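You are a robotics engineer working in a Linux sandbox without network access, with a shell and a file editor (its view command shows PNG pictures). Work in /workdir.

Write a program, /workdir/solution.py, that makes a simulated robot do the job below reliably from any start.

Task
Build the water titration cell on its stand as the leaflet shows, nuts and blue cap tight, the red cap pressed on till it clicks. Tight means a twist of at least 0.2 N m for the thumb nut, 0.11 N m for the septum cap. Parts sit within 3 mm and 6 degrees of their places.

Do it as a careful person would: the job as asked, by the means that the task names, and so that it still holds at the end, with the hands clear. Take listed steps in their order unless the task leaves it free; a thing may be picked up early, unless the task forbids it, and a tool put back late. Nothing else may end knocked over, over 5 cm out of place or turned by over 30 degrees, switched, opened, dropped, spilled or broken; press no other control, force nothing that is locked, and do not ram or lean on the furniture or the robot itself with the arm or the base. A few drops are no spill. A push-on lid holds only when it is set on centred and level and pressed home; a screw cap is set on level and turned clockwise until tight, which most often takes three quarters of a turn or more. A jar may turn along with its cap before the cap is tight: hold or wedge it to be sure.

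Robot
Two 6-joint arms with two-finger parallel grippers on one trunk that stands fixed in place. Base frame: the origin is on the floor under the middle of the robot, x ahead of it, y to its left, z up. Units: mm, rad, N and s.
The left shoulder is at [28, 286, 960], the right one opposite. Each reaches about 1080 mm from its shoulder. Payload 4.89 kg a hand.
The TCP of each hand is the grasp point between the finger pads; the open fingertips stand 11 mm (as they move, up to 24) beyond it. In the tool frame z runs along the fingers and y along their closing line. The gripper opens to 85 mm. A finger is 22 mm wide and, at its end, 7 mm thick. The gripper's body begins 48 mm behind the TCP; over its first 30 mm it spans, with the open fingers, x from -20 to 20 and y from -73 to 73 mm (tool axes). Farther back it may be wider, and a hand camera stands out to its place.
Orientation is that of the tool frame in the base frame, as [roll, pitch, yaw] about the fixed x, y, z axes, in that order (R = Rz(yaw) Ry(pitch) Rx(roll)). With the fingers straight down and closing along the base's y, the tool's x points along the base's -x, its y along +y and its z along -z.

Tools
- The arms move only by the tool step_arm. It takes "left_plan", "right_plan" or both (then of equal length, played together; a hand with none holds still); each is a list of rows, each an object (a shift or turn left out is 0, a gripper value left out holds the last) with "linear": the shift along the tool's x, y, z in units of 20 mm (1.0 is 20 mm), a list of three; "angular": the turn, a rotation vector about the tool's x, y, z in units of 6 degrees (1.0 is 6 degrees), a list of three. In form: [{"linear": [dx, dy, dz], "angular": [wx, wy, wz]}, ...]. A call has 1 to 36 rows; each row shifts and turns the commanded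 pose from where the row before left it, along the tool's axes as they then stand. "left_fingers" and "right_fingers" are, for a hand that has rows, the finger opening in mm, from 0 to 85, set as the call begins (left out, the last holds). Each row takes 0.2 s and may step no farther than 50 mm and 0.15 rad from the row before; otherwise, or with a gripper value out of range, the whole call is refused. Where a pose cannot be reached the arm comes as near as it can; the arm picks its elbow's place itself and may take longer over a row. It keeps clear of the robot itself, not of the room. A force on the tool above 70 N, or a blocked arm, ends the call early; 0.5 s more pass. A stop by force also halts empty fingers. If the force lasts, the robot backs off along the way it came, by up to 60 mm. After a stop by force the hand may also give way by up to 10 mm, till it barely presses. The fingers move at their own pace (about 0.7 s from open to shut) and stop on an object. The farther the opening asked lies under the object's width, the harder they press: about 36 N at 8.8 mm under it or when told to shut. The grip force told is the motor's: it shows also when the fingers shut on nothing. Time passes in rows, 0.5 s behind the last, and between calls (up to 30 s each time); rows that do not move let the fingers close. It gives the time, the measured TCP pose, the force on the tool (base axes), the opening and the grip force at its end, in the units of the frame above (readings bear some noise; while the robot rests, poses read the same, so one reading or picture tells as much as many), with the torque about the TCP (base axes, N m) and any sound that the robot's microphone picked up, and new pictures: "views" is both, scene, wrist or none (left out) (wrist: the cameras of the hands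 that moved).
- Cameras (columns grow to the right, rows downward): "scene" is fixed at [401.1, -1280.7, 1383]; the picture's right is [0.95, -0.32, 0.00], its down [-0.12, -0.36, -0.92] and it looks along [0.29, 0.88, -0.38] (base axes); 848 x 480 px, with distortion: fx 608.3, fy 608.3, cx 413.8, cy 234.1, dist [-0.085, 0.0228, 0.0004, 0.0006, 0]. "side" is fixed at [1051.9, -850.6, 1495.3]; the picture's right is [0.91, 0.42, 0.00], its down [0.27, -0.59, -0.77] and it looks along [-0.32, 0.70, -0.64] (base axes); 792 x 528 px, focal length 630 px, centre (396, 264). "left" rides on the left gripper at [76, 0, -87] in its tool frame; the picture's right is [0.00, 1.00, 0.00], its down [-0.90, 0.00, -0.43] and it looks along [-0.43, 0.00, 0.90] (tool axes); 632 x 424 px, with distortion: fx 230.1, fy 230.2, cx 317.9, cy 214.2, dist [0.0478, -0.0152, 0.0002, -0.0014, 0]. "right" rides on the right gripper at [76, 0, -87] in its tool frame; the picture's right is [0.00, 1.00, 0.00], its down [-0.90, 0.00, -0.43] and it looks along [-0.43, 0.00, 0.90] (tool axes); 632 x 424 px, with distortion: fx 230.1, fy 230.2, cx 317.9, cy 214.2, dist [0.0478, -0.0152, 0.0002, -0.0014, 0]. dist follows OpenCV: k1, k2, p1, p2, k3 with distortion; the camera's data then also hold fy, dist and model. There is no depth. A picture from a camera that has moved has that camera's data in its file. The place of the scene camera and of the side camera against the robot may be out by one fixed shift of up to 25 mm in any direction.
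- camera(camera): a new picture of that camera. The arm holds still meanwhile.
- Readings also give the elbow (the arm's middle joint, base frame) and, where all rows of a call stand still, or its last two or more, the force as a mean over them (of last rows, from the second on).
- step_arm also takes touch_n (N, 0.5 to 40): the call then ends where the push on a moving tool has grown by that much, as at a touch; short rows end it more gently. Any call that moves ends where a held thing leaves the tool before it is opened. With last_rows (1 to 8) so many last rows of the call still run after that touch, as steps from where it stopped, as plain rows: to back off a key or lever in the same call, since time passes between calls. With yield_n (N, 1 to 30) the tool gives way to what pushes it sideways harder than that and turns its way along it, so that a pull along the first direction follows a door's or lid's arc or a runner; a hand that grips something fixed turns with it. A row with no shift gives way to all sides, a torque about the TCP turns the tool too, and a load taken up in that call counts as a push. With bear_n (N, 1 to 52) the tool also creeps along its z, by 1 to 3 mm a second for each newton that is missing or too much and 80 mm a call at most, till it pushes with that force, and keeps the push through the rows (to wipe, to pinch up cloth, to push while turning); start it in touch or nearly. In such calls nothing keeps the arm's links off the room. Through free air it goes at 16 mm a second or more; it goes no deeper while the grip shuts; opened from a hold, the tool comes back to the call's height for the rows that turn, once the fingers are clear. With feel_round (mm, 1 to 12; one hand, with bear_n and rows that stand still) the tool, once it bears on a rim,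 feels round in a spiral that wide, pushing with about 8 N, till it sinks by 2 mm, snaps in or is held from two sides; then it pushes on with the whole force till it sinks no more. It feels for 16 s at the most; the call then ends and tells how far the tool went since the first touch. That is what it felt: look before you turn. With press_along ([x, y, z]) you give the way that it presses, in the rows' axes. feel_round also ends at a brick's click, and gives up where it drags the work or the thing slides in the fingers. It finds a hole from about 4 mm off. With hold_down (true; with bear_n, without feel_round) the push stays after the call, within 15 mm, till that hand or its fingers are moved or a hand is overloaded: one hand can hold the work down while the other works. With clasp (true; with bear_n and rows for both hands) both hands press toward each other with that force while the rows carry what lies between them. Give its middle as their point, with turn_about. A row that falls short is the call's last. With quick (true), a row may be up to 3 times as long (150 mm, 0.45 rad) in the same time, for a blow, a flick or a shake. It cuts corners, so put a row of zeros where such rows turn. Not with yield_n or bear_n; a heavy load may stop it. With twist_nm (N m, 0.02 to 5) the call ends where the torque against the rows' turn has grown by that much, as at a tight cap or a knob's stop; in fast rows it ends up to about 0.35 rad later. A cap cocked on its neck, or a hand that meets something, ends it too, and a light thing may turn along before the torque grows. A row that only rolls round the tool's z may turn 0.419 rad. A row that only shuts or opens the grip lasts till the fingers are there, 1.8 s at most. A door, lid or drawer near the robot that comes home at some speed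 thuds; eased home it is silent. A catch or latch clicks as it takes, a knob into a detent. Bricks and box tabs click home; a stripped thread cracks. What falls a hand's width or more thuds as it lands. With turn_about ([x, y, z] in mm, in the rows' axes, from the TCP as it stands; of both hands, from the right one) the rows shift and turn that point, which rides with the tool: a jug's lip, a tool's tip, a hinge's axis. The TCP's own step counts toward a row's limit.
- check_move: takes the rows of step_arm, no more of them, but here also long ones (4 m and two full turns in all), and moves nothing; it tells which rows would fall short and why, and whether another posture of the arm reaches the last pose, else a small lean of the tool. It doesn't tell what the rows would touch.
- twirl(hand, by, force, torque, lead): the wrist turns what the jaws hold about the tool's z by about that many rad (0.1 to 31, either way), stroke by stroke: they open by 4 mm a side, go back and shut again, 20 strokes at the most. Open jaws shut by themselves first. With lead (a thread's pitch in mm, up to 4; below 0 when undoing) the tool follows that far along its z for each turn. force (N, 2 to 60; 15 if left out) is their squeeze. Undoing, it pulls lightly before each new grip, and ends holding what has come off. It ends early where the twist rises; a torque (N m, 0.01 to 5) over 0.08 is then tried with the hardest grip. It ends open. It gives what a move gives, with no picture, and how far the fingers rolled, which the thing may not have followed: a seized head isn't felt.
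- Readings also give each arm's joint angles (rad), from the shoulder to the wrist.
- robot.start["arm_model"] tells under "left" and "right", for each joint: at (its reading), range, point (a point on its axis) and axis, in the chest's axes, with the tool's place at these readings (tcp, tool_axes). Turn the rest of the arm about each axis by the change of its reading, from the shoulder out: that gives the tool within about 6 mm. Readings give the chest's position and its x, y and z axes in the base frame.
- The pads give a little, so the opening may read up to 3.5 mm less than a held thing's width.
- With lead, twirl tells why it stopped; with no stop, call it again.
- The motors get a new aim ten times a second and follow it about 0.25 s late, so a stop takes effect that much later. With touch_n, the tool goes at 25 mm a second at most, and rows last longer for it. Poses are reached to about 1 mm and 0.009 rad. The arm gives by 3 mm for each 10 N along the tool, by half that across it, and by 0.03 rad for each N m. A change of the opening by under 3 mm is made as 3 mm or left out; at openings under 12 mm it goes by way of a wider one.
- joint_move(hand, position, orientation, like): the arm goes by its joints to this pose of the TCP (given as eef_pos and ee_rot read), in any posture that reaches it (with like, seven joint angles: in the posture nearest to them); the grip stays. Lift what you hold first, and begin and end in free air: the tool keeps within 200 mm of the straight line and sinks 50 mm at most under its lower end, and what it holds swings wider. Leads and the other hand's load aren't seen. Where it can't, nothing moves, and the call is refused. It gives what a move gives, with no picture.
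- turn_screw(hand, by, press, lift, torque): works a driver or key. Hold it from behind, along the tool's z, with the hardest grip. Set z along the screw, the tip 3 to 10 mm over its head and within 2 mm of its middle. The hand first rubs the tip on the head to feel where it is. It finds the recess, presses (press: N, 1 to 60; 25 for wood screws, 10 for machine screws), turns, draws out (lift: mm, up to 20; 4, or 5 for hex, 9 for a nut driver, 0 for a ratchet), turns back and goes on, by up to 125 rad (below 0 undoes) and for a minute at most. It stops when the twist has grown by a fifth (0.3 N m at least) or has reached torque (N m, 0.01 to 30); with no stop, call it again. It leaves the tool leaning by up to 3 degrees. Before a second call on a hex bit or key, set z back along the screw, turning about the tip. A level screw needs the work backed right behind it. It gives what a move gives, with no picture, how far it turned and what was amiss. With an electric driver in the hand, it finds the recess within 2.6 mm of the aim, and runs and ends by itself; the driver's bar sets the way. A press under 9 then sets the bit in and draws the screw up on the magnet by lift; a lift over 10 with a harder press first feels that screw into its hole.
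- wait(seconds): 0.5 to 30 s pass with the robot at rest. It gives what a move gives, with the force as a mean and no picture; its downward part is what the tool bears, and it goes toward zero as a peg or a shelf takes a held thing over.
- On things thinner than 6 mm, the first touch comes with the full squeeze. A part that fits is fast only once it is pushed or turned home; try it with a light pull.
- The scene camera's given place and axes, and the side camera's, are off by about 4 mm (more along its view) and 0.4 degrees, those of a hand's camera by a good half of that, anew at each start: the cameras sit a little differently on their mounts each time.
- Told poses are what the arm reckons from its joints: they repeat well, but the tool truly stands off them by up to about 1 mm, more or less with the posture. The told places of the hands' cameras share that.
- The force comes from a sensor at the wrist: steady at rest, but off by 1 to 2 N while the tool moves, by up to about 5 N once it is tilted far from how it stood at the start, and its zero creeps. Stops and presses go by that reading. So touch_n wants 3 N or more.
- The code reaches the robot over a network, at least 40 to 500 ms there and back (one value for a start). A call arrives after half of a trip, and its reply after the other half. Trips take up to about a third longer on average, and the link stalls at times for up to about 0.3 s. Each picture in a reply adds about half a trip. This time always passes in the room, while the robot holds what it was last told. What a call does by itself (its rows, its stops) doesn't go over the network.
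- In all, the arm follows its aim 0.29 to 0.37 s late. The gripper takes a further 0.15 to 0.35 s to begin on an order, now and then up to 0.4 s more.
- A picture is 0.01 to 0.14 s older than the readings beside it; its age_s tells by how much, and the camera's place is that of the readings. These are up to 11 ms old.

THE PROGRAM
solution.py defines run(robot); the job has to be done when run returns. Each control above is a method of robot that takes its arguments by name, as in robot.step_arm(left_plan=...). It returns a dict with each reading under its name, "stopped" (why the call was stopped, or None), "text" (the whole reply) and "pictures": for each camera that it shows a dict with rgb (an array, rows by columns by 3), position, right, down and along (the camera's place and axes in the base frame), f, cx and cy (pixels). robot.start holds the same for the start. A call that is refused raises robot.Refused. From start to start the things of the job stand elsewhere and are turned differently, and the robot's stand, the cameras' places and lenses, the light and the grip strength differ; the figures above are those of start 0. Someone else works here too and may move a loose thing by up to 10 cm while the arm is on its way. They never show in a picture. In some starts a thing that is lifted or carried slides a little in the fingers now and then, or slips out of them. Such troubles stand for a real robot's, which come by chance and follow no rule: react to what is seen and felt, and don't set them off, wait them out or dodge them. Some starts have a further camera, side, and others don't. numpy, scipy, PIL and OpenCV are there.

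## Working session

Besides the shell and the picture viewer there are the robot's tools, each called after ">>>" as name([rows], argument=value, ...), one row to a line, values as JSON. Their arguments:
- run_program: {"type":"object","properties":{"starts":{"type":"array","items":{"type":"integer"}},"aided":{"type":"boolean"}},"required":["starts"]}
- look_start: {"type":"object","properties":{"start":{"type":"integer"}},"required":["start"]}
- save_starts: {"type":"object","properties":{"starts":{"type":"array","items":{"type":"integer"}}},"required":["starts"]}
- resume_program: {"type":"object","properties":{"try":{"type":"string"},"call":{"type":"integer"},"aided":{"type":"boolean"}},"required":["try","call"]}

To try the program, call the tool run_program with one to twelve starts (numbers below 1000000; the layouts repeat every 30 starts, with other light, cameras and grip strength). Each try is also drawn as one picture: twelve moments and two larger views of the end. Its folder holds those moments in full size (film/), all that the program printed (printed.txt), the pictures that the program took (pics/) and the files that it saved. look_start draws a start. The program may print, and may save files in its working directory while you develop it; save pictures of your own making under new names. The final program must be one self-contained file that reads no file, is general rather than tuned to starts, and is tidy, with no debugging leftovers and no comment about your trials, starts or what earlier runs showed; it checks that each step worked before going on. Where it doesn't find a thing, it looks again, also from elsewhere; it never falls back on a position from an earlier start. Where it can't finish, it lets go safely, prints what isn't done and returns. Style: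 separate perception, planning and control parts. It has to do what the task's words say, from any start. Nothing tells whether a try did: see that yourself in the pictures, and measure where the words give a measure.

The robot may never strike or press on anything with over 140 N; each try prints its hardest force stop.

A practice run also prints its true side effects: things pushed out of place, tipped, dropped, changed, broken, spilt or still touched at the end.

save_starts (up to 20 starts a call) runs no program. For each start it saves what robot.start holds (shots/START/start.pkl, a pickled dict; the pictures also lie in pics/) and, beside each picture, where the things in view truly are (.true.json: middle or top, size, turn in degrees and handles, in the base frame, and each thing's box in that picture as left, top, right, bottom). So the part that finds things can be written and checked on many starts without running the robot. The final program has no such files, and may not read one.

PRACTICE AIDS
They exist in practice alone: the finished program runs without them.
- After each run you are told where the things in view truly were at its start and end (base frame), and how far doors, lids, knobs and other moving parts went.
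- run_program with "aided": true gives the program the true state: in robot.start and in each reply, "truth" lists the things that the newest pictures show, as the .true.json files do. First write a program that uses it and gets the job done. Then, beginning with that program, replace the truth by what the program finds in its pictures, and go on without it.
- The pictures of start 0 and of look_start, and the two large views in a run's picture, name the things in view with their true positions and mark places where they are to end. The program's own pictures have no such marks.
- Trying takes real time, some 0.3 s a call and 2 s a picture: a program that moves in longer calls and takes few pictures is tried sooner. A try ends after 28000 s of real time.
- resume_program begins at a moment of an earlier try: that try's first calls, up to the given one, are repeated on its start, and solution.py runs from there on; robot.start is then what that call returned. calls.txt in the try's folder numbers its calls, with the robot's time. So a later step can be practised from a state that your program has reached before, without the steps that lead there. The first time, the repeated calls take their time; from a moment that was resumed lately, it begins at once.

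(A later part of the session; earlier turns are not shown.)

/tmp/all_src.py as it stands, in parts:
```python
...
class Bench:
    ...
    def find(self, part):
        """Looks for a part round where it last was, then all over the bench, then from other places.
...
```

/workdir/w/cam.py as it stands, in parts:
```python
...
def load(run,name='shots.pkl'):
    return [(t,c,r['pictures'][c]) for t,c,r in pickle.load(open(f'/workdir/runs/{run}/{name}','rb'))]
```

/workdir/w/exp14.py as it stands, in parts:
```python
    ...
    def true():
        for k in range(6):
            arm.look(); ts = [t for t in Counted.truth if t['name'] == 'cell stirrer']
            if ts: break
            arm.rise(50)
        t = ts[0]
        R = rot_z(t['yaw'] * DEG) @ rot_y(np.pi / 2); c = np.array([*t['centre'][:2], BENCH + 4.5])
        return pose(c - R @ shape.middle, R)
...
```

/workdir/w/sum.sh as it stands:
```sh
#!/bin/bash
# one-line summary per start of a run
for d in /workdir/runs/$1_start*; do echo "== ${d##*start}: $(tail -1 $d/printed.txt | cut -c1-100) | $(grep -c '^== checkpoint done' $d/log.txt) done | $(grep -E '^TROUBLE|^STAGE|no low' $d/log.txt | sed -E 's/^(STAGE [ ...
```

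>>> run_program(starts=[150,153,154,156,158,162,167,168,171,172,155,176], aided=true)

```text
start 150: the program ran to its end; ended at 1875 s after 959 calls; force stops 0; side effects: none; picture: runs/031_start150/film.png
truly, at the start (base frame, mm): titration cell middle [769.0, 54.0, 780.0], turned 117.0 degrees; cell stirrer middle [814.0, -247.0, 745.0], turned -116.0 degrees; seal ring middle [1048.0, 291.0, 744.0], turned 91.0 degrees; cell cover middle [736.0, 237.0, 752.0], turned 3.0 degrees; septum middle [865.0, -424.0, 771.0], turned -105.0 degrees; electrode bush middle [687.0, -181.0, 752.0], turned -177.0 degrees; bored stopper middle [793.0, -457.0, 751.0], turned 2.0 degrees; indicator electrode middle [917.0, -414.0, 794.0], turned -105.0 degrees; drain tube middle [904.0, -459.0, 788.0], turned -105.0 degrees; generator electrode middle [702.0, -257.0, 783.0], turned 89.0 degrees; drying tube middle [997.0, -81.0, 775.0], turned -42.0 degrees; thumb nut middle [876.0, -236.0, 747.0], turned 155.0 degrees; thumb nut middle [773.0, -177.0, 747.0], turned 141.0 degrees; septum cap middle [989.0, -218.0, 750.0], turned -38.0 degrees; drying tube cap middle [712.0, -110.0, 746.0], turned 175.0 degrees; electrode holder middle [899.0, -386.0, 755.0], turned -105.0 degrees
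truly, at the end (base frame, mm): titration cell middle [870.0, -79.0, 806.0], turned 103.0 degrees; cell stirrer middle [859.0, -79.0, 775.0], turned -130.0 degrees; seal ring middle [870.0, -80.0, 846.0], turned 72.0 degrees; cell cover middle [870.0, -79.0, 862.0], turned -90.0 degrees; septum middle [850.0, -59.0, 875.0], turned -75.0 degrees; electrode bush middle [891.0, -100.0, 872.0], turned -150.0 degrees; bored stopper middle [850.0, -99.0, 873.0], turned 90.0 degrees; indicator electrode middle [892.0, -100.0, 867.0], turned -74.0 degrees; drain tube middle [850.0, -99.0, 858.0], turned -30.0 degrees; generator electrode middle [891.0, -59.0, 857.0], turned 150.0 degrees; drying tube middle [891.0, -59.0, 917.0], turned -101.0 degrees; thumb nut middle [900.0, -8.0, 868.0], turned -134.0 degrees; thumb nut middle [900.0, -152.0, 868.0], turned 172.0 degrees; septum cap middle [850.0, -59.0, 876.0], turned 20.0 degrees; drying tube cap middle [891.0, -59.0, 951.0], turned 175.0 degrees
The cell is built.

start 153: the program ran to its end; ended at 2018 s after 969 calls; force stops 0; side effects: none; picture: runs/031_start153/film.png
truly, at the start (base frame, mm): titration cell middle [953.0, 161.0, 780.0], turned 144.0 degrees; cell stirrer middle [782.0, 190.0, 745.0], turned -163.0 degrees; seal ring middle [852.0, 386.0, 744.0], turned 130.0 degrees; cell cover middle [659.0, 304.0, 752.0], turned 61.0 degrees; septum middle [800.0, -221.0, 771.0], turned -101.0 degrees; electrode bush middle [730.0, -287.0, 752.0], turned -145.0 degrees; bored stopper middle [798.0, -306.0, 751.0], turned -14.0 degrees; indicator electrode middle [852.0, -207.0, 794.0], turned -101.0 degrees; drain tube middle [842.0, -253.0, 788.0], turned -101.0 degrees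; generator electrode middle [713.0, 11.0, 783.0], turned 63.0 degrees; drying tube middle [731.0, -55.0, 775.0], turned -17.0 degrees; thumb nut middle [918.0, -336.0, 747.0], turned -92.0 degrees; thumb nut middle [628.0, -297.0, 747.0], turned -131.0 degrees; septum cap middle [694.0, -143.0, 750.0], turned -70.0 degrees; drying tube cap middle [971.0, -64.0, 746.0], turned 130.0 degrees
truly, at the end (base frame, mm): titration cell middle [820.0, 70.0, 806.0], turned -174.0 degrees; cell stirrer middle [831.0, 70.0, 775.0], turned -85.0 degrees; seal ring middle [820.0, 70.0, 846.0], turned 114.0 degrees; cell cover middle [819.0, 70.0, 862.0], turned -90.0 degrees; septum middle [799.0, 90.0, 875.0], turned -71.0 degrees; electrode bush middle [840.0, 49.0, 872.0], turned -114.0 degrees; bored stopper middle [799.0, 50.0, 873.0], turned 30.0 degrees; indicator electrode middle [840.0, 49.0, 867.0], turned -72.0 degrees; drain tube middle [799.0, 50.0, 858.0], turned -45.0 degrees; generator electrode middle [840.0, 90.0, 857.0], turned 32.0 degrees; drying tube middle [841.0, 90.0, 917.0], turned -2.0 degrees; thumb nut middle [850.0, 142.0, 868.0], turned -37.0 degrees; thumb nut middle [850.0, -2.0, 868.0], turned -84.0 degrees; septum cap middle [799.0, 90.0, 876.0], turned -15.0 degrees; drying tube cap middle [841.0, 90.0, 951.0], turned 144.0 degrees
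The cell is built.

start 154: the program ran to its end; ended at 2114 s after 1015 calls; force stops 0; side effects: none; picture: runs/031_start154/film.png
truly, at the start (base frame, mm): titration cell middle [827.0, 87.0, 780.0], turned 67.0 degrees; cell stirrer middle [586.0, -216.0, 745.0], turned 78.0 degrees; seal ring middle [821.0, 283.0, 744.0], turned 160.0 degrees; cell cover middle [564.0, 232.0, 752.0], turned -39.0 degrees; septum middle [694.0, -334.0, 771.0], turned -98.0 degrees; electrode bush middle [614.0, 0.0, 752.0], turned -34.0 degrees; bored stopper middle [623.0, -104.0, 751.0], turned 75.0 degrees; indicator electrode middle [744.0, -318.0, 794.0], turned -98.0 degrees; drain tube middle [737.0, -364.0, 788.0], turned -98.0 degrees; generator electrode middle [697.0, -448.0, 783.0], turned -125.0 degrees; drying tube middle [495.0, -278.0, 775.0], turned 54.0 degrees; thumb nut middle [904.0, -226.0, 747.0], turned 63.0 degrees; thumb nut middle [592.0, -429.0, 747.0], turned -75.0 degrees; septum cap middle [596.0, -280.0, 750.0], turned 24.0 degrees; drying tube cap middle [521.0, -72.0, 746.0], turned -106.0 degrees; electrode holder middle [724.0, -292.0, 755.0], turned -98.0 degrees
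truly, at the end (base frame, mm): titration cell middle [720.0, -30.0, 806.0], turned 36.0 degrees; cell stirrer middle [721.0, -24.0, 775.0], turned 101.0 degrees; seal ring middle [719.0, -31.0, 846.0], turned 128.0 degrees; cell cover middle [720.0, -30.0, 862.0], turned -90.0 degrees; septum middle [699.0, -10.0, 875.0], turned -78.0 degrees; electrode bush middle [740.0, -50.0, 873.0], turned -49.0 degrees; bored stopper middle [700.0, -50.0, 873.0], turned 150.0 degrees; indicator electrode middle [740.0, -50.0, 867.0], turned -75.0 degrees; drain tube middle [699.0, -50.0, 858.0], turned -38.0 degrees; generator electrode middle [740.0, -9.0, 857.0], turned -56.0 degrees; drying tube middle [740.0, -9.0, 917.0], turned 70.0 degrees; thumb nut middle [750.0, 42.0, 868.0], turned 132.0 degrees; thumb nut middle [750.0, -102.0, 868.0], turned -20.0 degrees; septum cap middle [699.0, -9.0, 876.0], turned 99.0 degrees; drying tube cap middle [740.0, -9.0, 951.0], turned -120.0 degrees
The cell is built.

start 156: the program ran to its end; ended at 2248 s after 914 calls; force stops 0; side effects: none; picture: runs/031_start156/film.png
truly, at the start (base frame, mm): titration cell middle [905.0, 217.0, 780.0], turned -88.0 degrees; cell stirrer middle [884.0, 121.0, 745.0], turned 85.0 degrees; seal ring middle [974.0, 444.0, 744.0], turned 173.0 degrees; cell cover middle [654.0, 335.0, 752.0], turned 130.0 degrees; septum middle [707.0, -249.0, 771.0], turned -103.0 degrees; electrode bush middle [844.0, -47.0, 752.0], turned -150.0 degrees; bored stopper middle [582.0, -225.0, 751.0], turned -131.0 degrees; indicator electrode middle [759.0, -237.0, 794.0], turned -103.0 degrees; drain tube middle [747.0, -282.0, 788.0], turned -103.0 degrees; generator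 electrode middle [578.0, -74.0, 783.0], turned 51.0 degrees; drying tube middle [919.0, -173.0, 775.0], turned 134.0 degrees; thumb nut middle [583.0, -5.0, 747.0], turned 166.0 degrees; thumb nut middle [654.0, 119.0, 747.0], turned -133.0 degrees; septum cap middle [564.0, 188.0, 750.0], turned -25.0 degrees; drying tube cap middle [574.0, -166.0, 746.0], turned -56.0 degrees; electrode holder middle [741.0, -209.0, 755.0], turned -103.0 degrees
truly, at the end (base frame, mm): titration cell middle [770.0, 69.0, 806.0], turned -87.0 degrees; cell stirrer middle [768.0, 70.0, 775.0], turned 88.0 degrees; seal ring middle [770.0, 70.0, 846.0], turned 158.0 degrees; cell cover middle [769.0, 70.0, 862.0], turned -90.0 degrees; septum middle [749.0, 90.0, 875.0], turned -72.0 degrees; electrode bush middle [790.0, 49.0, 872.0], turned 151.0 degrees; bored stopper middle [749.0, 49.0, 873.0], turned 55.0 degrees; indicator electrode middle [790.0, 50.0, 867.0], turned -78.0 degrees; drain tube middle [749.0, 49.0, 858.0], turned -43.0 degrees; generator electrode middle [790.0, 90.0, 857.0], turned 12.0 degrees; drying tube middle [789.0, 90.0, 917.0], turned 164.0 degrees; thumb nut middle [800.0, -2.0, 868.0], turned -140.0 degrees; thumb nut middle [800.0, 142.0, 868.0], turned -92.0 degrees; septum cap middle [749.0, 90.0, 876.0], turned 4.0 degrees; drying tube cap middle [789.0, 90.0, 951.0], turned 52.0 degrees
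The cell is built.

start 158: the program ran to its end; ended at 2585 s after 1074 calls; force stops 0; side effects: none; picture: runs/031_start158/film.png
truly, at the start (base frame, mm): titration cell middle [912.0, 288.0, 780.0], turned 113.0 degrees; cell stirrer middle [624.0, 29.0, 745.0], turned -134.0 degrees; seal ring middle [970.0, 479.0, 744.0], turned 110.0 degrees; cell cover middle [742.0, 320.0, 752.0], turned 70.0 degrees; septum middle [816.0, -241.0, 771.0], turned -90.0 degrees; electrode bush middle [938.0, 29.0, 752.0], turned -175.0 degrees; bored stopper middle [880.0, -74.0, 751.0], turned -24.0 degrees; indicator electrode middle [864.0, -218.0, 794.0], turned -90.0 degrees; drain tube middle [863.0, -264.0, 788.0], turned -90.0 degrees; generator electrode middle [635.0, -355.0, 783.0], turned 33.0 degrees; drying tube middle [858.0, -323.0, 775.0], turned 55.0 degrees; thumb nut middle [951.0, 89.0, 747.0], turned -172.0 degrees; thumb nut middle [673.0, 37.0, 747.0], turned -136.0 degrees; septum cap middle [661.0, -140.0, 750.0], turned -164.0 degrees; drying tube cap middle [645.0, -15.0, 746.0], turned -175.0 degrees
truly, at the end (base frame, mm): titration cell middle [820.0, 70.0, 806.0], turned 99.0 degrees; cell stirrer middle [823.0, 71.0, 775.0], turned 92.0 degrees; seal ring middle [820.0, 71.0, 846.0], turned 94.0 degrees; cell cover middle [821.0, 70.0, 862.0], turned -90.0 degrees; septum middle [800.0, 90.0, 875.0], turned -60.0 degrees; electrode bush middle [842.0, 49.0, 872.0], turned -156.0 degrees; bored stopper middle [800.0, 49.0, 873.0], turned -26.0 degrees; indicator electrode middle [841.0, 49.0, 867.0], turned -75.0 degrees; drain tube middle [800.0, 49.0, 858.0], turned -29.0 degrees; generator electrode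 middle [841.0, 90.0, 857.0], turned 22.0 degrees; drying tube middle [841.0, 90.0, 917.0], turned 94.0 degrees; thumb nut middle [850.0, -2.0, 868.0], turned -42.0 degrees; thumb nut middle [850.0, 142.0, 868.0], turned -93.0 degrees; septum cap middle [800.0, 90.0, 876.0], turned -104.0 degrees; drying tube cap middle [841.0, 90.0, 951.0], turned -161.0 degrees
The cell is built.

start 162: the program ran to its end; ended at 1864 s after 899 calls; force stops 0; side effects: none; picture: runs/031_start162/film.png
truly, at the start (base frame, mm): titration cell middle [681.0, 70.0, 780.0], turned -149.0 degrees; cell stirrer middle [823.0, 198.0, 745.0], turned -125.0 degrees; seal ring middle [788.0, 340.0, 744.0], turned 58.0 degrees; cell cover middle [568.0, 290.0, 752.0], turned -144.0 degrees; septum middle [792.0, -349.0, 771.0], turned -80.0 degrees; electrode bush middle [806.0, -101.0, 752.0], turned 129.0 degrees; bored stopper middle [552.0, -119.0, 751.0], turned 96.0 degrees; indicator electrode middle [835.0, -318.0, 794.0], turned -80.0 degrees; drain tube middle [842.0, -364.0, 788.0], turned -80.0 degrees; generator electrode middle [704.0, -400.0, 783.0], turned -119.0 degrees; drying tube middle [592.0, -301.0, 775.0], turned 1.0 degrees; thumb nut middle [552.0, -46.0, 747.0], turned -28.0 degrees; thumb nut middle [510.0, 72.0, 747.0], turned -102.0 degrees; septum cap middle [518.0, -216.0, 750.0], turned 119.0 degrees; drying tube cap middle [579.0, -387.0, 746.0], turned -144.0 degrees; electrode holder middle [808.0, -300.0, 755.0], turned -80.0 degrees
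truly, at the end (base frame, mm): titration cell middle [720.0, -80.0, 806.0], turned -163.0 degrees; cell stirrer middle [730.0, -82.0, 775.0], turned 93.0 degrees; seal ring middle [720.0, -80.0, 846.0], turned 25.0 degrees; cell cover middle [719.0, -80.0, 862.0], turned -90.0 degrees; septum middle [699.0, -60.0, 875.0], turned -60.0 degrees; electrode bush middle [740.0, -101.0, 872.0], turned -32.0 degrees; bored stopper middle [699.0, -101.0, 873.0], turned 155.0 degrees; indicator electrode middle [740.0, -101.0, 867.0], turned -65.0 degrees; drain tube middle [699.0, -101.0, 858.0], turned -15.0 degrees; generator electrode middle [740.0, -60.0, 857.0], turned -59.0 degrees; drying tube middle [741.0, -60.0, 917.0], turned 17.0 degrees; thumb nut middle [750.0, -152.0, 868.0], turned -29.0 degrees; thumb nut middle [750.0, -8.0, 868.0], turned -50.0 degrees; septum cap middle [699.0, -60.0, 876.0], turned -174.0 degrees; drying tube cap middle [741.0, -60.0, 951.0], turned -115.0 degrees
The cell is built.

start 167: the program ran to its end; ended at 1943 s after 827 calls; force stops 0; side effects: none; picture: runs/031_start167/film.png
truly, at the start (base frame, mm): titration cell middle [965.0, 39.0, 780.0], turned -97.0 degrees; cell stirrer middle [907.0, -175.0, 745.0], turned -87.0 degrees; seal ring middle [909.0, 330.0, 744.0], turned 132.0 degrees; cell cover middle [728.0, 334.0, 752.0], turned -84.0 degrees; septum middle [935.0, -351.0, 771.0], turned -88.0 degrees; electrode bush middle [664.0, -9.0, 752.0], turned 25.0 degrees; bored stopper middle [724.0, -242.0, 751.0], turned 112.0 degrees; indicator electrode middle [983.0, -327.0, 794.0], turned -88.0 degrees; drain tube middle [983.0, -373.0, 788.0], turned -88.0 degrees;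 generator electrode middle [635.0, -396.0, 783.0], turned -59.0 degrees; drying tube middle [921.0, -61.0, 775.0], turned -43.0 degrees; thumb nut middle [710.0, -126.0, 747.0], turned -131.0 degrees; thumb nut middle [759.0, -420.0, 747.0], turned -44.0 degrees; septum cap middle [617.0, -128.0, 750.0], turned 180.0 degrees; drying tube cap middle [640.0, -337.0, 746.0], turned 10.0 degrees
truly, at the end (base frame, mm): titration cell middle [819.0, -29.0, 806.0], turned -87.0 degrees; cell stirrer middle [827.0, -29.0, 775.0], turned -89.0 degrees; seal ring middle [819.0, -30.0, 846.0], turned 101.0 degrees; cell cover middle [820.0, -31.0, 862.0], turned -90.0 degrees; septum middle [799.0, -10.0, 875.0], turned -75.0 degrees; electrode bush middle [841.0, -51.0, 872.0], turned 8.0 degrees; bored stopper middle [800.0, -51.0, 873.0], turned -174.0 degrees; indicator electrode middle [841.0, -51.0, 867.0], turned -75.0 degrees; drain tube middle [799.0, -51.0, 858.0], turned -28.0 degrees; generator electrode middle [840.0, -10.0, 857.0], turned -74.0 degrees; drying tube middle [840.0, -10.0, 917.0], turned 63.0 degrees; thumb nut middle [850.0, -102.0, 868.0], turned -99.0 degrees; thumb nut middle [850.0, 42.0, 868.0], turned -3.0 degrees; septum cap middle [800.0, -10.0, 876.0], turned -135.0 degrees; drying tube cap middle [840.0, -10.0, 951.0], turned 25.0 degrees
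The cell is built.

start 168: the program ran to its end; ended at 1699 s after 827 calls; force stops 0; side effects: none; picture: runs/031_start168/film.png
truly, at the start (base frame, mm): titration cell middle [654.0, 54.0, 780.0], turned 1.0 degrees; cell stirrer middle [653.0, -130.0, 745.0], turned -125.0 degrees; seal ring middle [908.0, 317.0, 744.0], turned -7.0 degrees; cell cover middle [676.0, 239.0, 752.0], turned -93.0 degrees; septum middle [824.0, -305.0, 771.0], turned -91.0 degrees; electrode bush middle [929.0, -402.0, 752.0], turned -121.0 degrees; bored stopper middle [752.0, -436.0, 751.0], turned -94.0 degrees; indicator electrode middle [872.0, -283.0, 794.0], turned -91.0 degrees; drain tube middle [870.0, -329.0, 788.0], turned -91.0 degrees; generator electrode middle [704.0, -61.0, 783.0], turned -3.0 degrees; drying tube middle [756.0, -161.0, 751.0], turned -176.0 degrees; thumb nut middle [755.0, -338.0, 747.0], turned 179.0 degrees; thumb nut middle [605.0, -176.0, 747.0], turned 127.0 degrees; septum cap middle [629.0, -237.0, 750.0], turned 2.0 degrees; drying tube cap middle [969.0, -325.0, 746.0], turned -166.0 degrees
truly, at the end (base frame, mm): titration cell middle [820.0, -30.0, 806.0], turned -13.0 degrees; cell stirrer middle [823.0, -32.0, 775.0], turned 112.0 degrees; seal ring middle [819.0, -31.0, 846.0], turned -36.0 degrees; cell cover middle [820.0, -31.0, 862.0], turned -90.0 degrees; septum middle [800.0, -10.0, 875.0], turned -76.0 degrees; electrode bush middle [841.0, -51.0, 872.0], turned -90.0 degrees; bored stopper middle [800.0, -51.0, 873.0], turned 0.0 degrees; indicator electrode middle [841.0, -51.0, 867.0], turned -76.0 degrees; drain tube middle [800.0, -51.0, 858.0], turned -31.0 degrees;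 generator electrode middle [841.0, -10.0, 857.0], turned -35.0 degrees; drying tube middle [841.0, -10.0, 917.0], turned -86.0 degrees; thumb nut middle [850.0, 42.0, 868.0], turned -125.0 degrees; thumb nut middle [850.0, -102.0, 868.0], turned 160.0 degrees; septum cap middle [800.0, -10.0, 876.0], turned 61.0 degrees; drying tube cap middle [841.0, -10.0, 951.0], turned -155.0 degrees
The cell is built.

start 171: the program ran to its end; ended at 1801 s after 853 calls; force stops 0; side effects: none; picture: runs/031_start171/film.png
truly, at the start (base frame, mm): titration cell middle [885.0, -111.0, 780.0], turned 70.0 degrees; cell stirrer middle [642.0, -62.0, 745.0], turned -168.0 degrees; seal ring middle [788.0, 310.0, 744.0], turned -175.0 degrees; cell cover middle [625.0, 326.0, 752.0], turned -70.0 degrees; septum middle [766.0, -341.0, 771.0], turned -90.0 degrees; electrode bush middle [685.0, -367.0, 752.0], turned -73.0 degrees; bored stopper middle [697.0, -232.0, 751.0], turned 134.0 degrees; indicator electrode middle [814.0, -318.0, 794.0], turned -90.0 degrees; drain tube middle [813.0, -364.0, 788.0], turned -90.0 degrees; generator electrode middle [646.0, -468.0, 783.0], turned -97.0 degrees; drying tube middle [845.0, -407.0, 775.0], turned 65.0 degrees; thumb nut middle [620.0, -149.0, 747.0], turned 115.0 degrees; thumb nut middle [718.0, -456.0, 747.0], turned -175.0 degrees; septum cap middle [655.0, -16.0, 750.0], turned 105.0 degrees; drying tube cap middle [702.0, -159.0, 746.0], turned -157.0 degrees
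truly, at the end (base frame, mm): titration cell middle [770.0, -30.0, 806.0], turned 85.0 degrees; cell stirrer middle [759.0, -26.0, 775.0], turned 70.0 degrees; seal ring middle [769.0, -31.0, 846.0], turned 154.0 degrees; cell cover middle [771.0, -30.0, 862.0], turned -90.0 degrees; septum middle [750.0, -10.0, 875.0], turned -75.0 degrees; electrode bush middle [791.0, -51.0, 872.0], turned -43.0 degrees; bored stopper middle [751.0, -51.0, 873.0], turned -150.0 degrees; indicator electrode middle [791.0, -51.0, 867.0], turned -75.0 degrees; drain tube middle [750.0, -51.0, 858.0], turned -30.0 degrees; generator electrode middle [791.0, -10.0, 857.0], turned -38.0 degrees; drying tube middle [791.0, -11.0, 917.0], turned 124.0 degrees; thumb nut middle [800.0, 42.0, 868.0], turned 155.0 degrees; thumb nut middle [800.0, -102.0, 868.0], turned -116.0 degrees; septum cap middle [750.0, -10.0, 876.0], turned 135.0 degrees; drying tube cap middle [791.0, -11.0, 951.0], turned 173.0 degrees
The cell is built.

start 172: the program ran to its end; ended at 1753 s after 818 calls; force stops 0; side effects: none; picture: runs/031_start172/film.png
truly, at the start (base frame, mm): titration cell middle [867.0, 201.0, 780.0], turned -137.0 degrees; cell stirrer middle [904.0, 96.0, 745.0], turned 72.0 degrees; seal ring middle [971.0, 365.0, 744.0], turned 77.0 degrees; cell cover middle [660.0, 361.0, 752.0], turned -41.0 degrees; septum middle [766.0, -291.0, 771.0], turned -90.0 degrees; electrode bush middle [773.0, -129.0, 752.0], turned -117.0 degrees; bored stopper middle [712.0, -160.0, 751.0], turned -36.0 degrees; indicator electrode middle [814.0, -268.0, 794.0], turned -90.0 degrees; drain tube middle [813.0, -314.0, 788.0], turned -90.0 degrees; generator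 electrode middle [640.0, 44.0, 783.0], turned -146.0 degrees; drying tube middle [854.0, -401.0, 775.0], turned 42.0 degrees; thumb nut middle [789.0, -103.0, 747.0], turned -39.0 degrees; thumb nut middle [973.0, -278.0, 747.0], turned 164.0 degrees; septum cap middle [641.0, -25.0, 750.0], turned -87.0 degrees; drying tube cap middle [920.0, -56.0, 746.0], turned 164.0 degrees
truly, at the end (base frame, mm): titration cell middle [770.0, 20.0, 806.0], turned -153.0 degrees; cell stirrer middle [781.0, 21.0, 775.0], turned -110.0 degrees; seal ring middle [770.0, 20.0, 846.0], turned 63.0 degrees; cell cover middle [770.0, 20.0, 862.0], turned -90.0 degrees; septum middle [749.0, 40.0, 875.0], turned -60.0 degrees; electrode bush middle [790.0, 0.0, 872.0], turned 170.0 degrees; bored stopper middle [749.0, 0.0, 873.0], turned 30.0 degrees; indicator electrode middle [791.0, 0.0, 867.0], turned -75.0 degrees; drain tube middle [749.0, 0.0, 858.0], turned -31.0 degrees; generator electrode middle [790.0, 41.0, 857.0], turned -128.0 degrees; drying tube middle [790.0, 41.0, 917.0], turned 87.0 degrees; thumb nut middle [800.0, -52.0, 868.0], turned -64.0 degrees; thumb nut middle [800.0, 92.0, 868.0], turned -148.0 degrees; septum cap middle [749.0, 41.0, 876.0], turned -59.0 degrees; drying tube cap middle [790.0, 41.0, 951.0], turned 163.0 degrees
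The cell is built.

start 155: the program ran to its end; ended at 2284 s after 972 calls; force stops 0; side effects: none; picture: runs/031_start155/film.png
truly, at the start (base frame, mm): titration cell middle [929.0, 79.0, 780.0], turned 132.0 degrees; cell stirrer middle [741.0, -157.0, 745.0], turned -50.0 degrees; seal ring middle [905.0, 262.0, 744.0], turned 78.0 degrees; cell cover middle [669.0, 313.0, 752.0], turned -129.0 degrees; septum middle [817.0, -339.0, 771.0], turned -83.0 degrees; electrode bush middle [587.0, -66.0, 752.0], turned -138.0 degrees; bored stopper middle [646.0, -244.0, 751.0], turned -178.0 degrees; indicator electrode middle [862.0, -310.0, 794.0], turned -83.0 degrees; drain tube middle [866.0, -356.0, 788.0], turned -83.0 degrees; generator electrode middle [869.0, -445.0, 783.0], turned -80.0 degrees; drying tube middle [638.0, -386.0, 775.0], turned -134.0 degrees; thumb nut middle [929.0, -201.0, 747.0], turned -106.0 degrees; thumb nut middle [1043.0, -274.0, 747.0], turned 83.0 degrees; septum cap middle [667.0, -21.0, 750.0], turned -143.0 degrees; drying tube cap middle [690.0, -242.0, 746.0], turned 146.0 degrees; electrode holder middle [835.0, -291.0, 755.0], turned -83.0 degrees
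truly, at the end (base frame, mm): titration cell middle [820.0, -30.0, 806.0], turned 117.0 degrees; cell stirrer middle [822.0, -25.0, 775.0], turned -112.0 degrees; seal ring middle [820.0, -30.0, 846.0], turned 48.0 degrees; cell cover middle [820.0, -30.0, 862.0], turned -90.0 degrees; septum middle [800.0, -10.0, 875.0], turned -9.0 degrees; electrode bush middle [841.0, -50.0, 872.0], turned -139.0 degrees; bored stopper middle [800.0, -51.0, 873.0], turned 136.0 degrees; indicator electrode middle [841.0, -51.0, 867.0], turned -66.0 degrees; drain tube middle [800.0, -51.0, 858.0], turned -21.0 degrees; generator electrode middle [841.0, -10.0, 857.0], turned -101.0 degrees; drying tube middle [841.0, -10.0, 917.0], turned -104.0 degrees; thumb nut middle [850.0, -102.0, 868.0], turned -60.0 degrees; thumb nut middle [850.0, 42.0, 868.0], turned 122.0 degrees; septum cap middle [800.0, -10.0, 876.0], turned -82.0 degrees; drying tube cap middle [841.0, -10.0, 951.0], turned 161.0 degrees
The cell is built.

start 176: the program ran to its end; ended at 1593 s after 773 calls; force stops 0; side effects: none; picture: runs/031_start176/film.png
truly, at the start (base frame, mm): titration cell middle [824.0, 259.0, 780.0], turned 29.0 degrees; cell stirrer middle [544.0, 141.0, 745.0], turned -140.0 degrees; seal ring middle [802.0, 483.0, 744.0], turned -15.0 degrees; cell cover middle [579.0, 401.0, 752.0], turned -60.0 degrees; septum middle [640.0, -185.0, 771.0], turned -56.0 degrees; electrode bush middle [637.0, 15.0, 752.0], turned 9.0 degrees; bored stopper middle [484.0, 101.0, 751.0], turned 38.0 degrees; indicator electrode middle [667.0, -139.0, 794.0], turned -56.0 degrees; drain tube middle [691.0, -178.0, 788.0], turned -56.0 degrees; generator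 electrode middle [526.0, -293.0, 783.0], turned -125.0 degrees; drying tube middle [866.0, -37.0, 775.0], turned -107.0 degrees; thumb nut middle [714.0, -305.0, 747.0], turned -119.0 degrees; thumb nut middle [544.0, 21.0, 747.0], turned 43.0 degrees; septum cap middle [583.0, 72.0, 750.0], turned -159.0 degrees; drying tube cap middle [598.0, 196.0, 746.0], turned 40.0 degrees; electrode holder middle [634.0, -133.0, 755.0], turned -56.0 degrees
truly, at the end (base frame, mm): titration cell middle [721.0, 120.0, 806.0], turned 12.0 degrees; cell stirrer middle [721.0, 120.0, 775.0], turned 96.0 degrees; seal ring middle [720.0, 121.0, 846.0], turned -29.0 degrees; cell cover middle [721.0, 120.0, 862.0], turned -90.0 degrees; septum middle [700.0, 140.0, 875.0], turned -45.0 degrees; electrode bush middle [741.0, 100.0, 872.0], turned 11.0 degrees; bored stopper middle [700.0, 100.0, 873.0], turned 68.0 degrees; indicator electrode middle [741.0, 100.0, 867.0], turned -42.0 degrees; drain tube middle [700.0, 100.0, 858.0], turned -11.0 degrees; generator electrode middle [741.0, 141.0, 857.0], turned -124.0 degrees; drying tube middle [741.0, 141.0, 917.0], turned -106.0 degrees; thumb nut middle [750.0, 192.0, 868.0], turned -36.0 degrees; thumb nut middle [750.0, 48.0, 868.0], turned 83.0 degrees; septum cap middle [700.0, 141.0, 876.0], turned -114.0 degrees; drying tube cap middle [741.0, 141.0, 951.0], turned 40.0 degrees
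The cell is built.
```

```bash
cd /workdir/w && ./sum.sh 031 900; grep -h "LEFT drain\|LEFT indic" ../runs/031_*/log.txt | awk '{print $3}' | tr '\n' ' '; cp ../solution.py sol_031.py; mkdir -p bak && cp -r src bak/src_031
```

```text
== 150: The cell is built. | 15 done | STAGE drying tube right;
== 153: The cell is built. | 15 done | STAGE stirrer left;
== 154: The cell is built. | 15 done | !right arm did not get through: stopped in row 4 (right hand): held th;
== 155: The cell is built. | 15 done | !septum is not home;!right hand met something;STAGE septum left;
== 156: The cell is built. | 15 done | STAGE stopper right;!nut does not go in;STAGE stopper right;!left arm did not get through: stopped in row 5 (left hand): held thin;STAGE generator right;!left arm did not get through: stopped in row 6 (left hand): held thin;STAGE red cap right;STAGE red cap right;
== 158: The cell is built. | 15 done | STAGE bush left;
== 162: The cell is built. | 15 done | !blue cap is not where it was;
== 167: The cell is built. | 15 done | !left arm did not get through: stopped in row 5 (left hand): held thin;!left arm did not get through: stopped in row 4 (left hand): held thin;!bush is not where it was;!there is no way to grip drying tube;!there is no way to grip drying tube;
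== 168: The cell is built. | 15 done | STAGE drying tube right;
== 171: The cell is built. | 15 done | 
== 172: The cell is built. | 15 done | STAGE bush right;!bush is turned another way than it seemed;
== 176: The cell is built. | 15 done | 
0.6 0.7 0.6 0.7 0.5 8.3 2.0 1.0 0.7 0.7 0.6 0.4 0.5 0.2 0.6 0.5 0.3 0.2 0.5 0.5 0.9 0.6 4.0 0.4 
```

View /workdir/runs/031_start176/film.png

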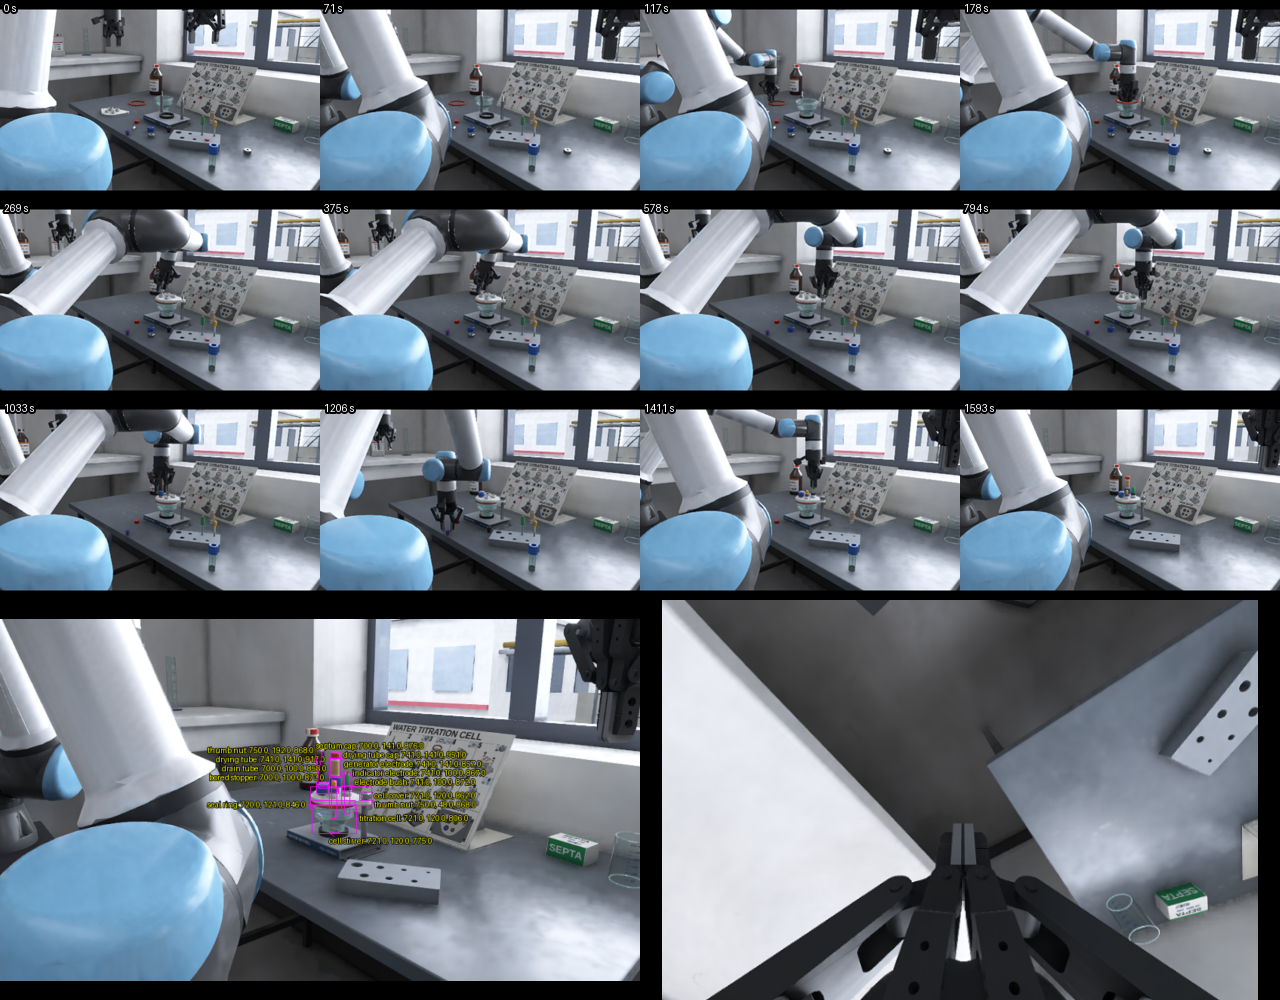

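```bash
cd /workdir && ls start0/pics | head -20; ls runs/031_start176 runs/031_start176/film | head -40; ls shots | head -3; ls shots/0 shots/0/pics 2>/dev/null; python3 - <<'E'
import json,glob
f=sorted(glob.glob('/workdir/shots/0/**/*.true.json',recursive=True))
for p in f[:1]:
    d=json.load(open(p)); 
    print(p, type(d), (list(d.keys()) if isinstance(d,dict) else len(d)))
    s=json.dumps(d); i=s.find('stirrer'); print(s[max(0,i-30):i+500])
E
```

```text
000_left.json
000_left.png
000_right.json
000_right.png
000_scene.json
000_scene.png
000_side.json
000_side.png
runs/031_start176:
calls.txt
film
film.png
log.txt
pics
printed.txt
solution.py
state.txt
views.pkl

runs/031_start176/film:
00_0s.png
01_71s.png
02_117s.png
03_178s.png
04_269s.png
05_375s.png
06_578s.png
07_794s.png
08_1033s.png
09_1206s.png
10_1411s.png
11_1593s.png
0
1
10
shots/0:
pics
start.pkl

shots/0/pics:
000_left.json
000_left.png
000_left.true.json
000_right.json
000_right.png
000_right.true.json
000_scene.json
000_scene.png
000_scene.true.json
000_side.json
000_side.png
000_side.true.json
/workdir/shots/0/pics/000_left.true.json <class 'dict'> ['time_s', 'things']
2, 291, 293]}, {"name": "cell stirrer", "centre": [814.0, -247.0, 745.0], "size": [25.0, 9.0, 9.0], "yaw": -116.0, "tilt": 0, "foot_top_z": [740.0, 749.0], "box": [112, 260, 127, 269]}, {"name": "seal ring", "centre": [1048.0, 291.0, 744.0], "size": [110.0, 110.0, 8.0], "yaw": 91.0, "tilt": 0, "foot_top_z": [740.0, 748.0], "box": [351, 323, 397, 357]}, {"name": "cell cover", "centre": [736.0, 237.0, 752.0], "size": [172.0, 112.0, 24.0], "yaw": 3.0, "tilt": 0, "foot_top_z": [740.0, 764.0], "box": [332, 186, 392, 268]}, {"name
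```

```bash
cd /workdir && python3 - <<'E'
import cv2,numpy as np
a=cv2.imread('start0/pics/000_side.png'); b=cv2.imread('start0/pics/000_right.png')
def crop(im):
    m=(im[...,0]>200)&(im[...,2]>200)&(im[...,1]<80); y,x=np.nonzero(m)
    if not len(x): return np.zeros((800,800,3),np.uint8)
    c=(float(np.median(x)),float(np.median(y))); return cv2.resize(cv2.getRectSubPix(im,(133,133),(round(c[0]),round(c[1]))),(800,800),interpolation=cv2.INTER_NEAREST)
cv2.imwrite('w/a.png',np.hstack([crop(a),crop(cv2.imread('start0/pics/000_scene.png'))]))
E
ls w/*.png | head -30
```

```text
w/a.png
w/b.png
w/scene0.png
w/scene1.png
w/scene2.png
w/scene3.png
w/scene4.png
```

View /workdir/w/a.png

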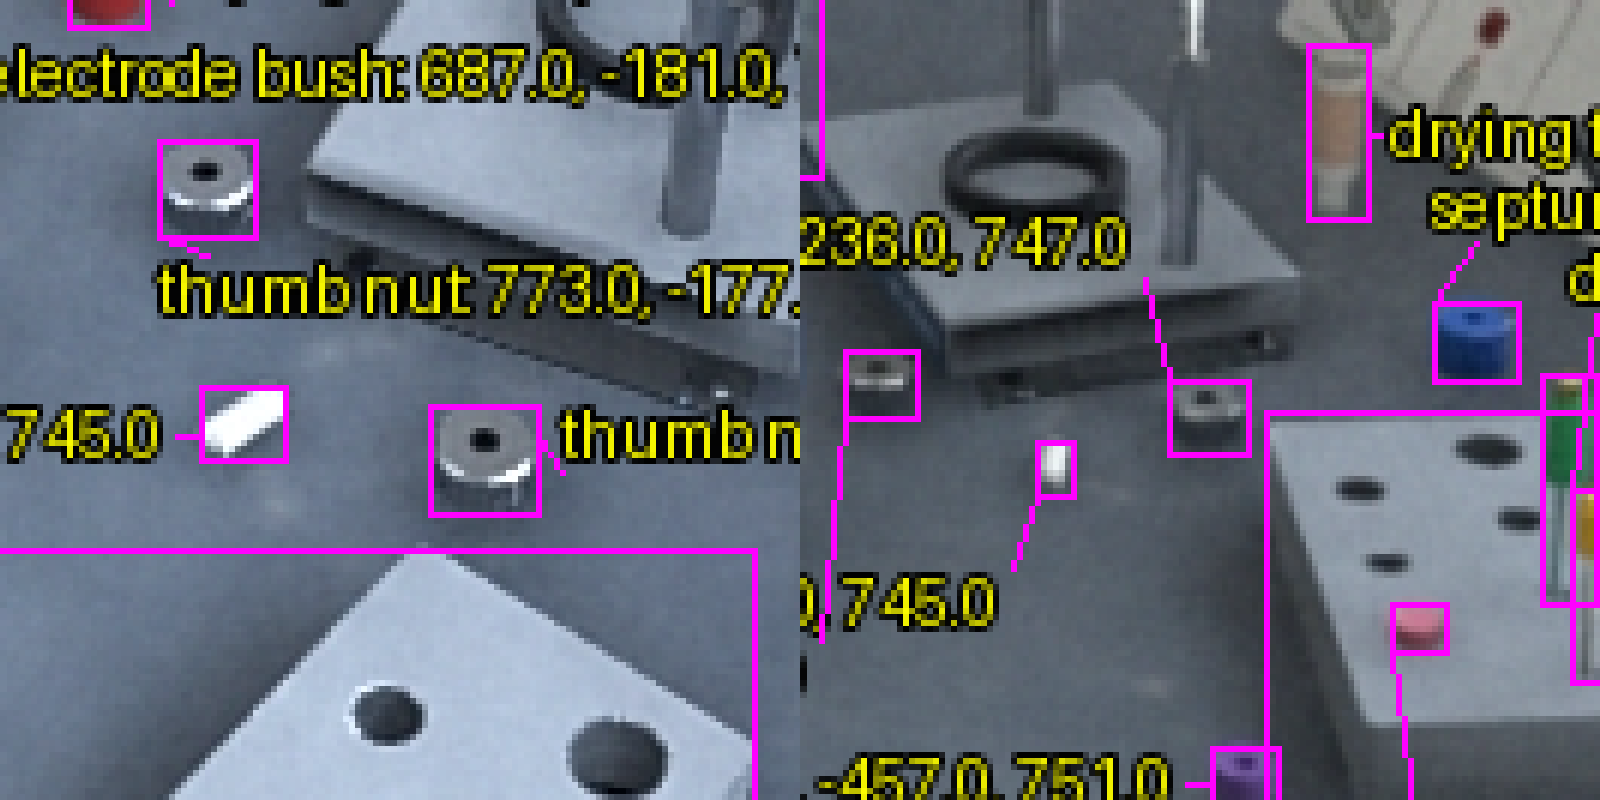

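```bash
cd /workdir/w && for f in $(grep -l "STAGE stirrer" ../runs/0*/log.txt); do echo $f; awk '/^STAGE stirrer/{f=1; print} f&&/locate stirrer/{print; c++; if(c>=2){f=0;c=0}}' $f | cut -c1-140 | head -6; done 2>/dev/null | head -40; cat exp14.py; for s in 150 153 154 155 156 158 162 167 168 171 172 176; do echo -n "$s "; grep "SIGHT stirrer" ../runs/031_start$s/log.txt; done
```

```text
../runs/020_start3/log.txt
STAGE stirrer left 8.0 [772.74 554.3  750.5 ] 0.0 0.0 [15, 15] 25.0099336088712
   locate stirrer [(0.74, array([750., 546., 745.]), -0.0), (0.74, array([750., 546., 745.]), -0.0)]
../runs/021_start8/log.txt
STAGE stirrer left 6.3 [651.61 126.78 750.5 ] -0.0 -0.0 [0, 0] 25.000980899737915
   locate stirrer [(0.74, array([627., 134., 745.]), -0.0), (0.74, array([651., 128., 744.]), 0.0)]
../runs/022_start19/log.txt
STAGE stirrer right 4.7 [ 779.28 -468.17  750.5 ] 0.0 0.0 [0, 0] 25.00929128687825
   locate stirrer [(0.75, array([ 769., -459.,  745.]), -0.0), (0.18, array([ 904., -621.,  745.]), -0.0)]
   locate stirrer [(0.83, array([ 769., -459.,  744.]), 0.0), (0.12, array([ 804., -477.,  744.]), 0.0)]
../runs/022_start20/log.txt
STAGE stirrer right 5.9 [ 779.05 -417.67  750.53] -0.0 -0.0 [0, 0] 25.008172452764594
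   locate stirrer [(0.74, array([ 772., -408.,  745.]), -0.0), (0.19, array([ 901., -570.,  745.]), 0.0)]
   locate stirrer [(0.82, array([ 772., -409.,  745.]), -0.0)]
../runs/031_start153/log.txt
STAGE stirrer left 8.1 [742.29 524.89 750.49] 0.0 0.0 [15, 15] 25.038907243719173
   locate stirrer [(0.73, array([732., 519., 745.]), -0.0), (0.72, array([732., 519., 745.]), -0.0)]
   locate stirrer [(0.81, array([732., 518., 744.]), 0.0), (0.76, array([732., 519., 744.]), -0.0)]

def run(robot):
    job = Builder(Counted(robot)); restore(job); sc = job.scene
    part = sc['stirrer']; shape = part.shape
    spot = free_spots(sc, part)[0] + UP * (BENCH + 4.5); log('SPOT', spot)
    hand = 'left' if spot[1] > -100 else 'right'; arm = job.use(hand)
    def true():
        for k in range(6):
            arm.look(); ts = [t for t in Counted.truth if t['name'] == 'cell stirrer']
            if ts: break
            arm.rise(50)
        t = ts[0]
        R = rot_z(t['yaw'] * DEG) @ rot_y(np.pi / 2); c = np.array([*t['centre'][:2], BENCH + 4.5])
        return pose(c - R @ shape.middle, R)
    def tool(T, ends):
        yaw = np.arctan2(T[1, 2], T[0, 2]) + np.pi / 2 * ends; w = 25 if ends else 9
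        yaw = (yaw - bearing(hand, T[:3, 3]) + np.pi / 2) % np.pi - np.pi / 2 + bearing(hand, T[:3, 3])
        return pose(apply(T, shape.middle) + UP * (finger_tip(w) - 3.8), leaning(yaw, 0)), w
    for rep in range(5):
      for ends, height, by in ((1, 38, 6), (0, 32, 6), (0, 20, 6), (0, 32, 20), (1, 38, 16)):
        G, w = tool(part.pose, ends)
        job.travel(arm, shifted(G, UP * 45), w + 10)
        part.pose = refine(shape, true(), [arm.look()], LYING); G, w = tool(part.pose, ends)
        arm.settle(shifted(G, UP * 45), 1); arm.lower(G[2, 3] + 4); arm.settle(shifted(G, UP * 4), 0.6)
        if arm.lower(G[2, 3] - 6, 1.5, 3): arm.line(shifted(arm.aim, UP * 0.6), 1)
        arm.jaws(0); w0 = arm.opening; z = arm.pose[2, 3]; G0 = arm.pose; arm.rise(30)
        goal = pose((*spot[:2], z + height), leaning(bearing(hand, spot), 0))
        arm.follow(between(arm.aim, goal, 20, 0.1)); arm.settle(goal, 0.6); arm.play([], still=3); w1 = arm.opening
        before = arm.pose @ inverse(G0) @ part.pose
        arm.jaws(w1 + by); arm.play([], still=8); arm.rise(30); arm.jaws(50)
        part.pose = true(); off = (part.middle - apply(before, shape.middle)) @ arm.pose[:3, :3]
        log('DROP', 'ends' if ends else 'side', height, by, 'w', w0, w1, 'off (tool x, y)', off[:2].round(), 'turn', round((heading(part.pose @ pose(axes=rot_y(-np.pi / 2))) - heading(before @ pose(axes=rot_y(-np.pi / 2)))) / DEG))
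150    SIGHT stirrer [-11.79   1.8    0.  ] 0.39 136
153    SIGHT stirrer [12.16 -0.15  0.  ] 0.38 13
154    SIGHT stirrer [1.56 2.82 0.  ] 0.21 13
155    SIGHT stirrer [4.02 4.12 0.  ] 0.41 166
156    SIGHT stirrer [-1.71  0.13  0.  ] 0.46 1
158    SIGHT stirrer [2.36 1.46 0.  ] 0.48 1
162    SIGHT stirrer [10.19 -1.14  0.  ] 0.56 2
167    SIGHT stirrer [ 9.61 -0.17  0.  ] 0.15 0
168    SIGHT stirrer [ 2.37 -1.39  0.  ] 0.35 17
171    SIGHT stirrer [-11.66   3.73   0.  ] 0.17 163
172    SIGHT stirrer [12.93  0.5   0.  ] 0.48 150
176    SIGHT stirrer [ 2.26 -1.65  0.  ] 0.37 14
```

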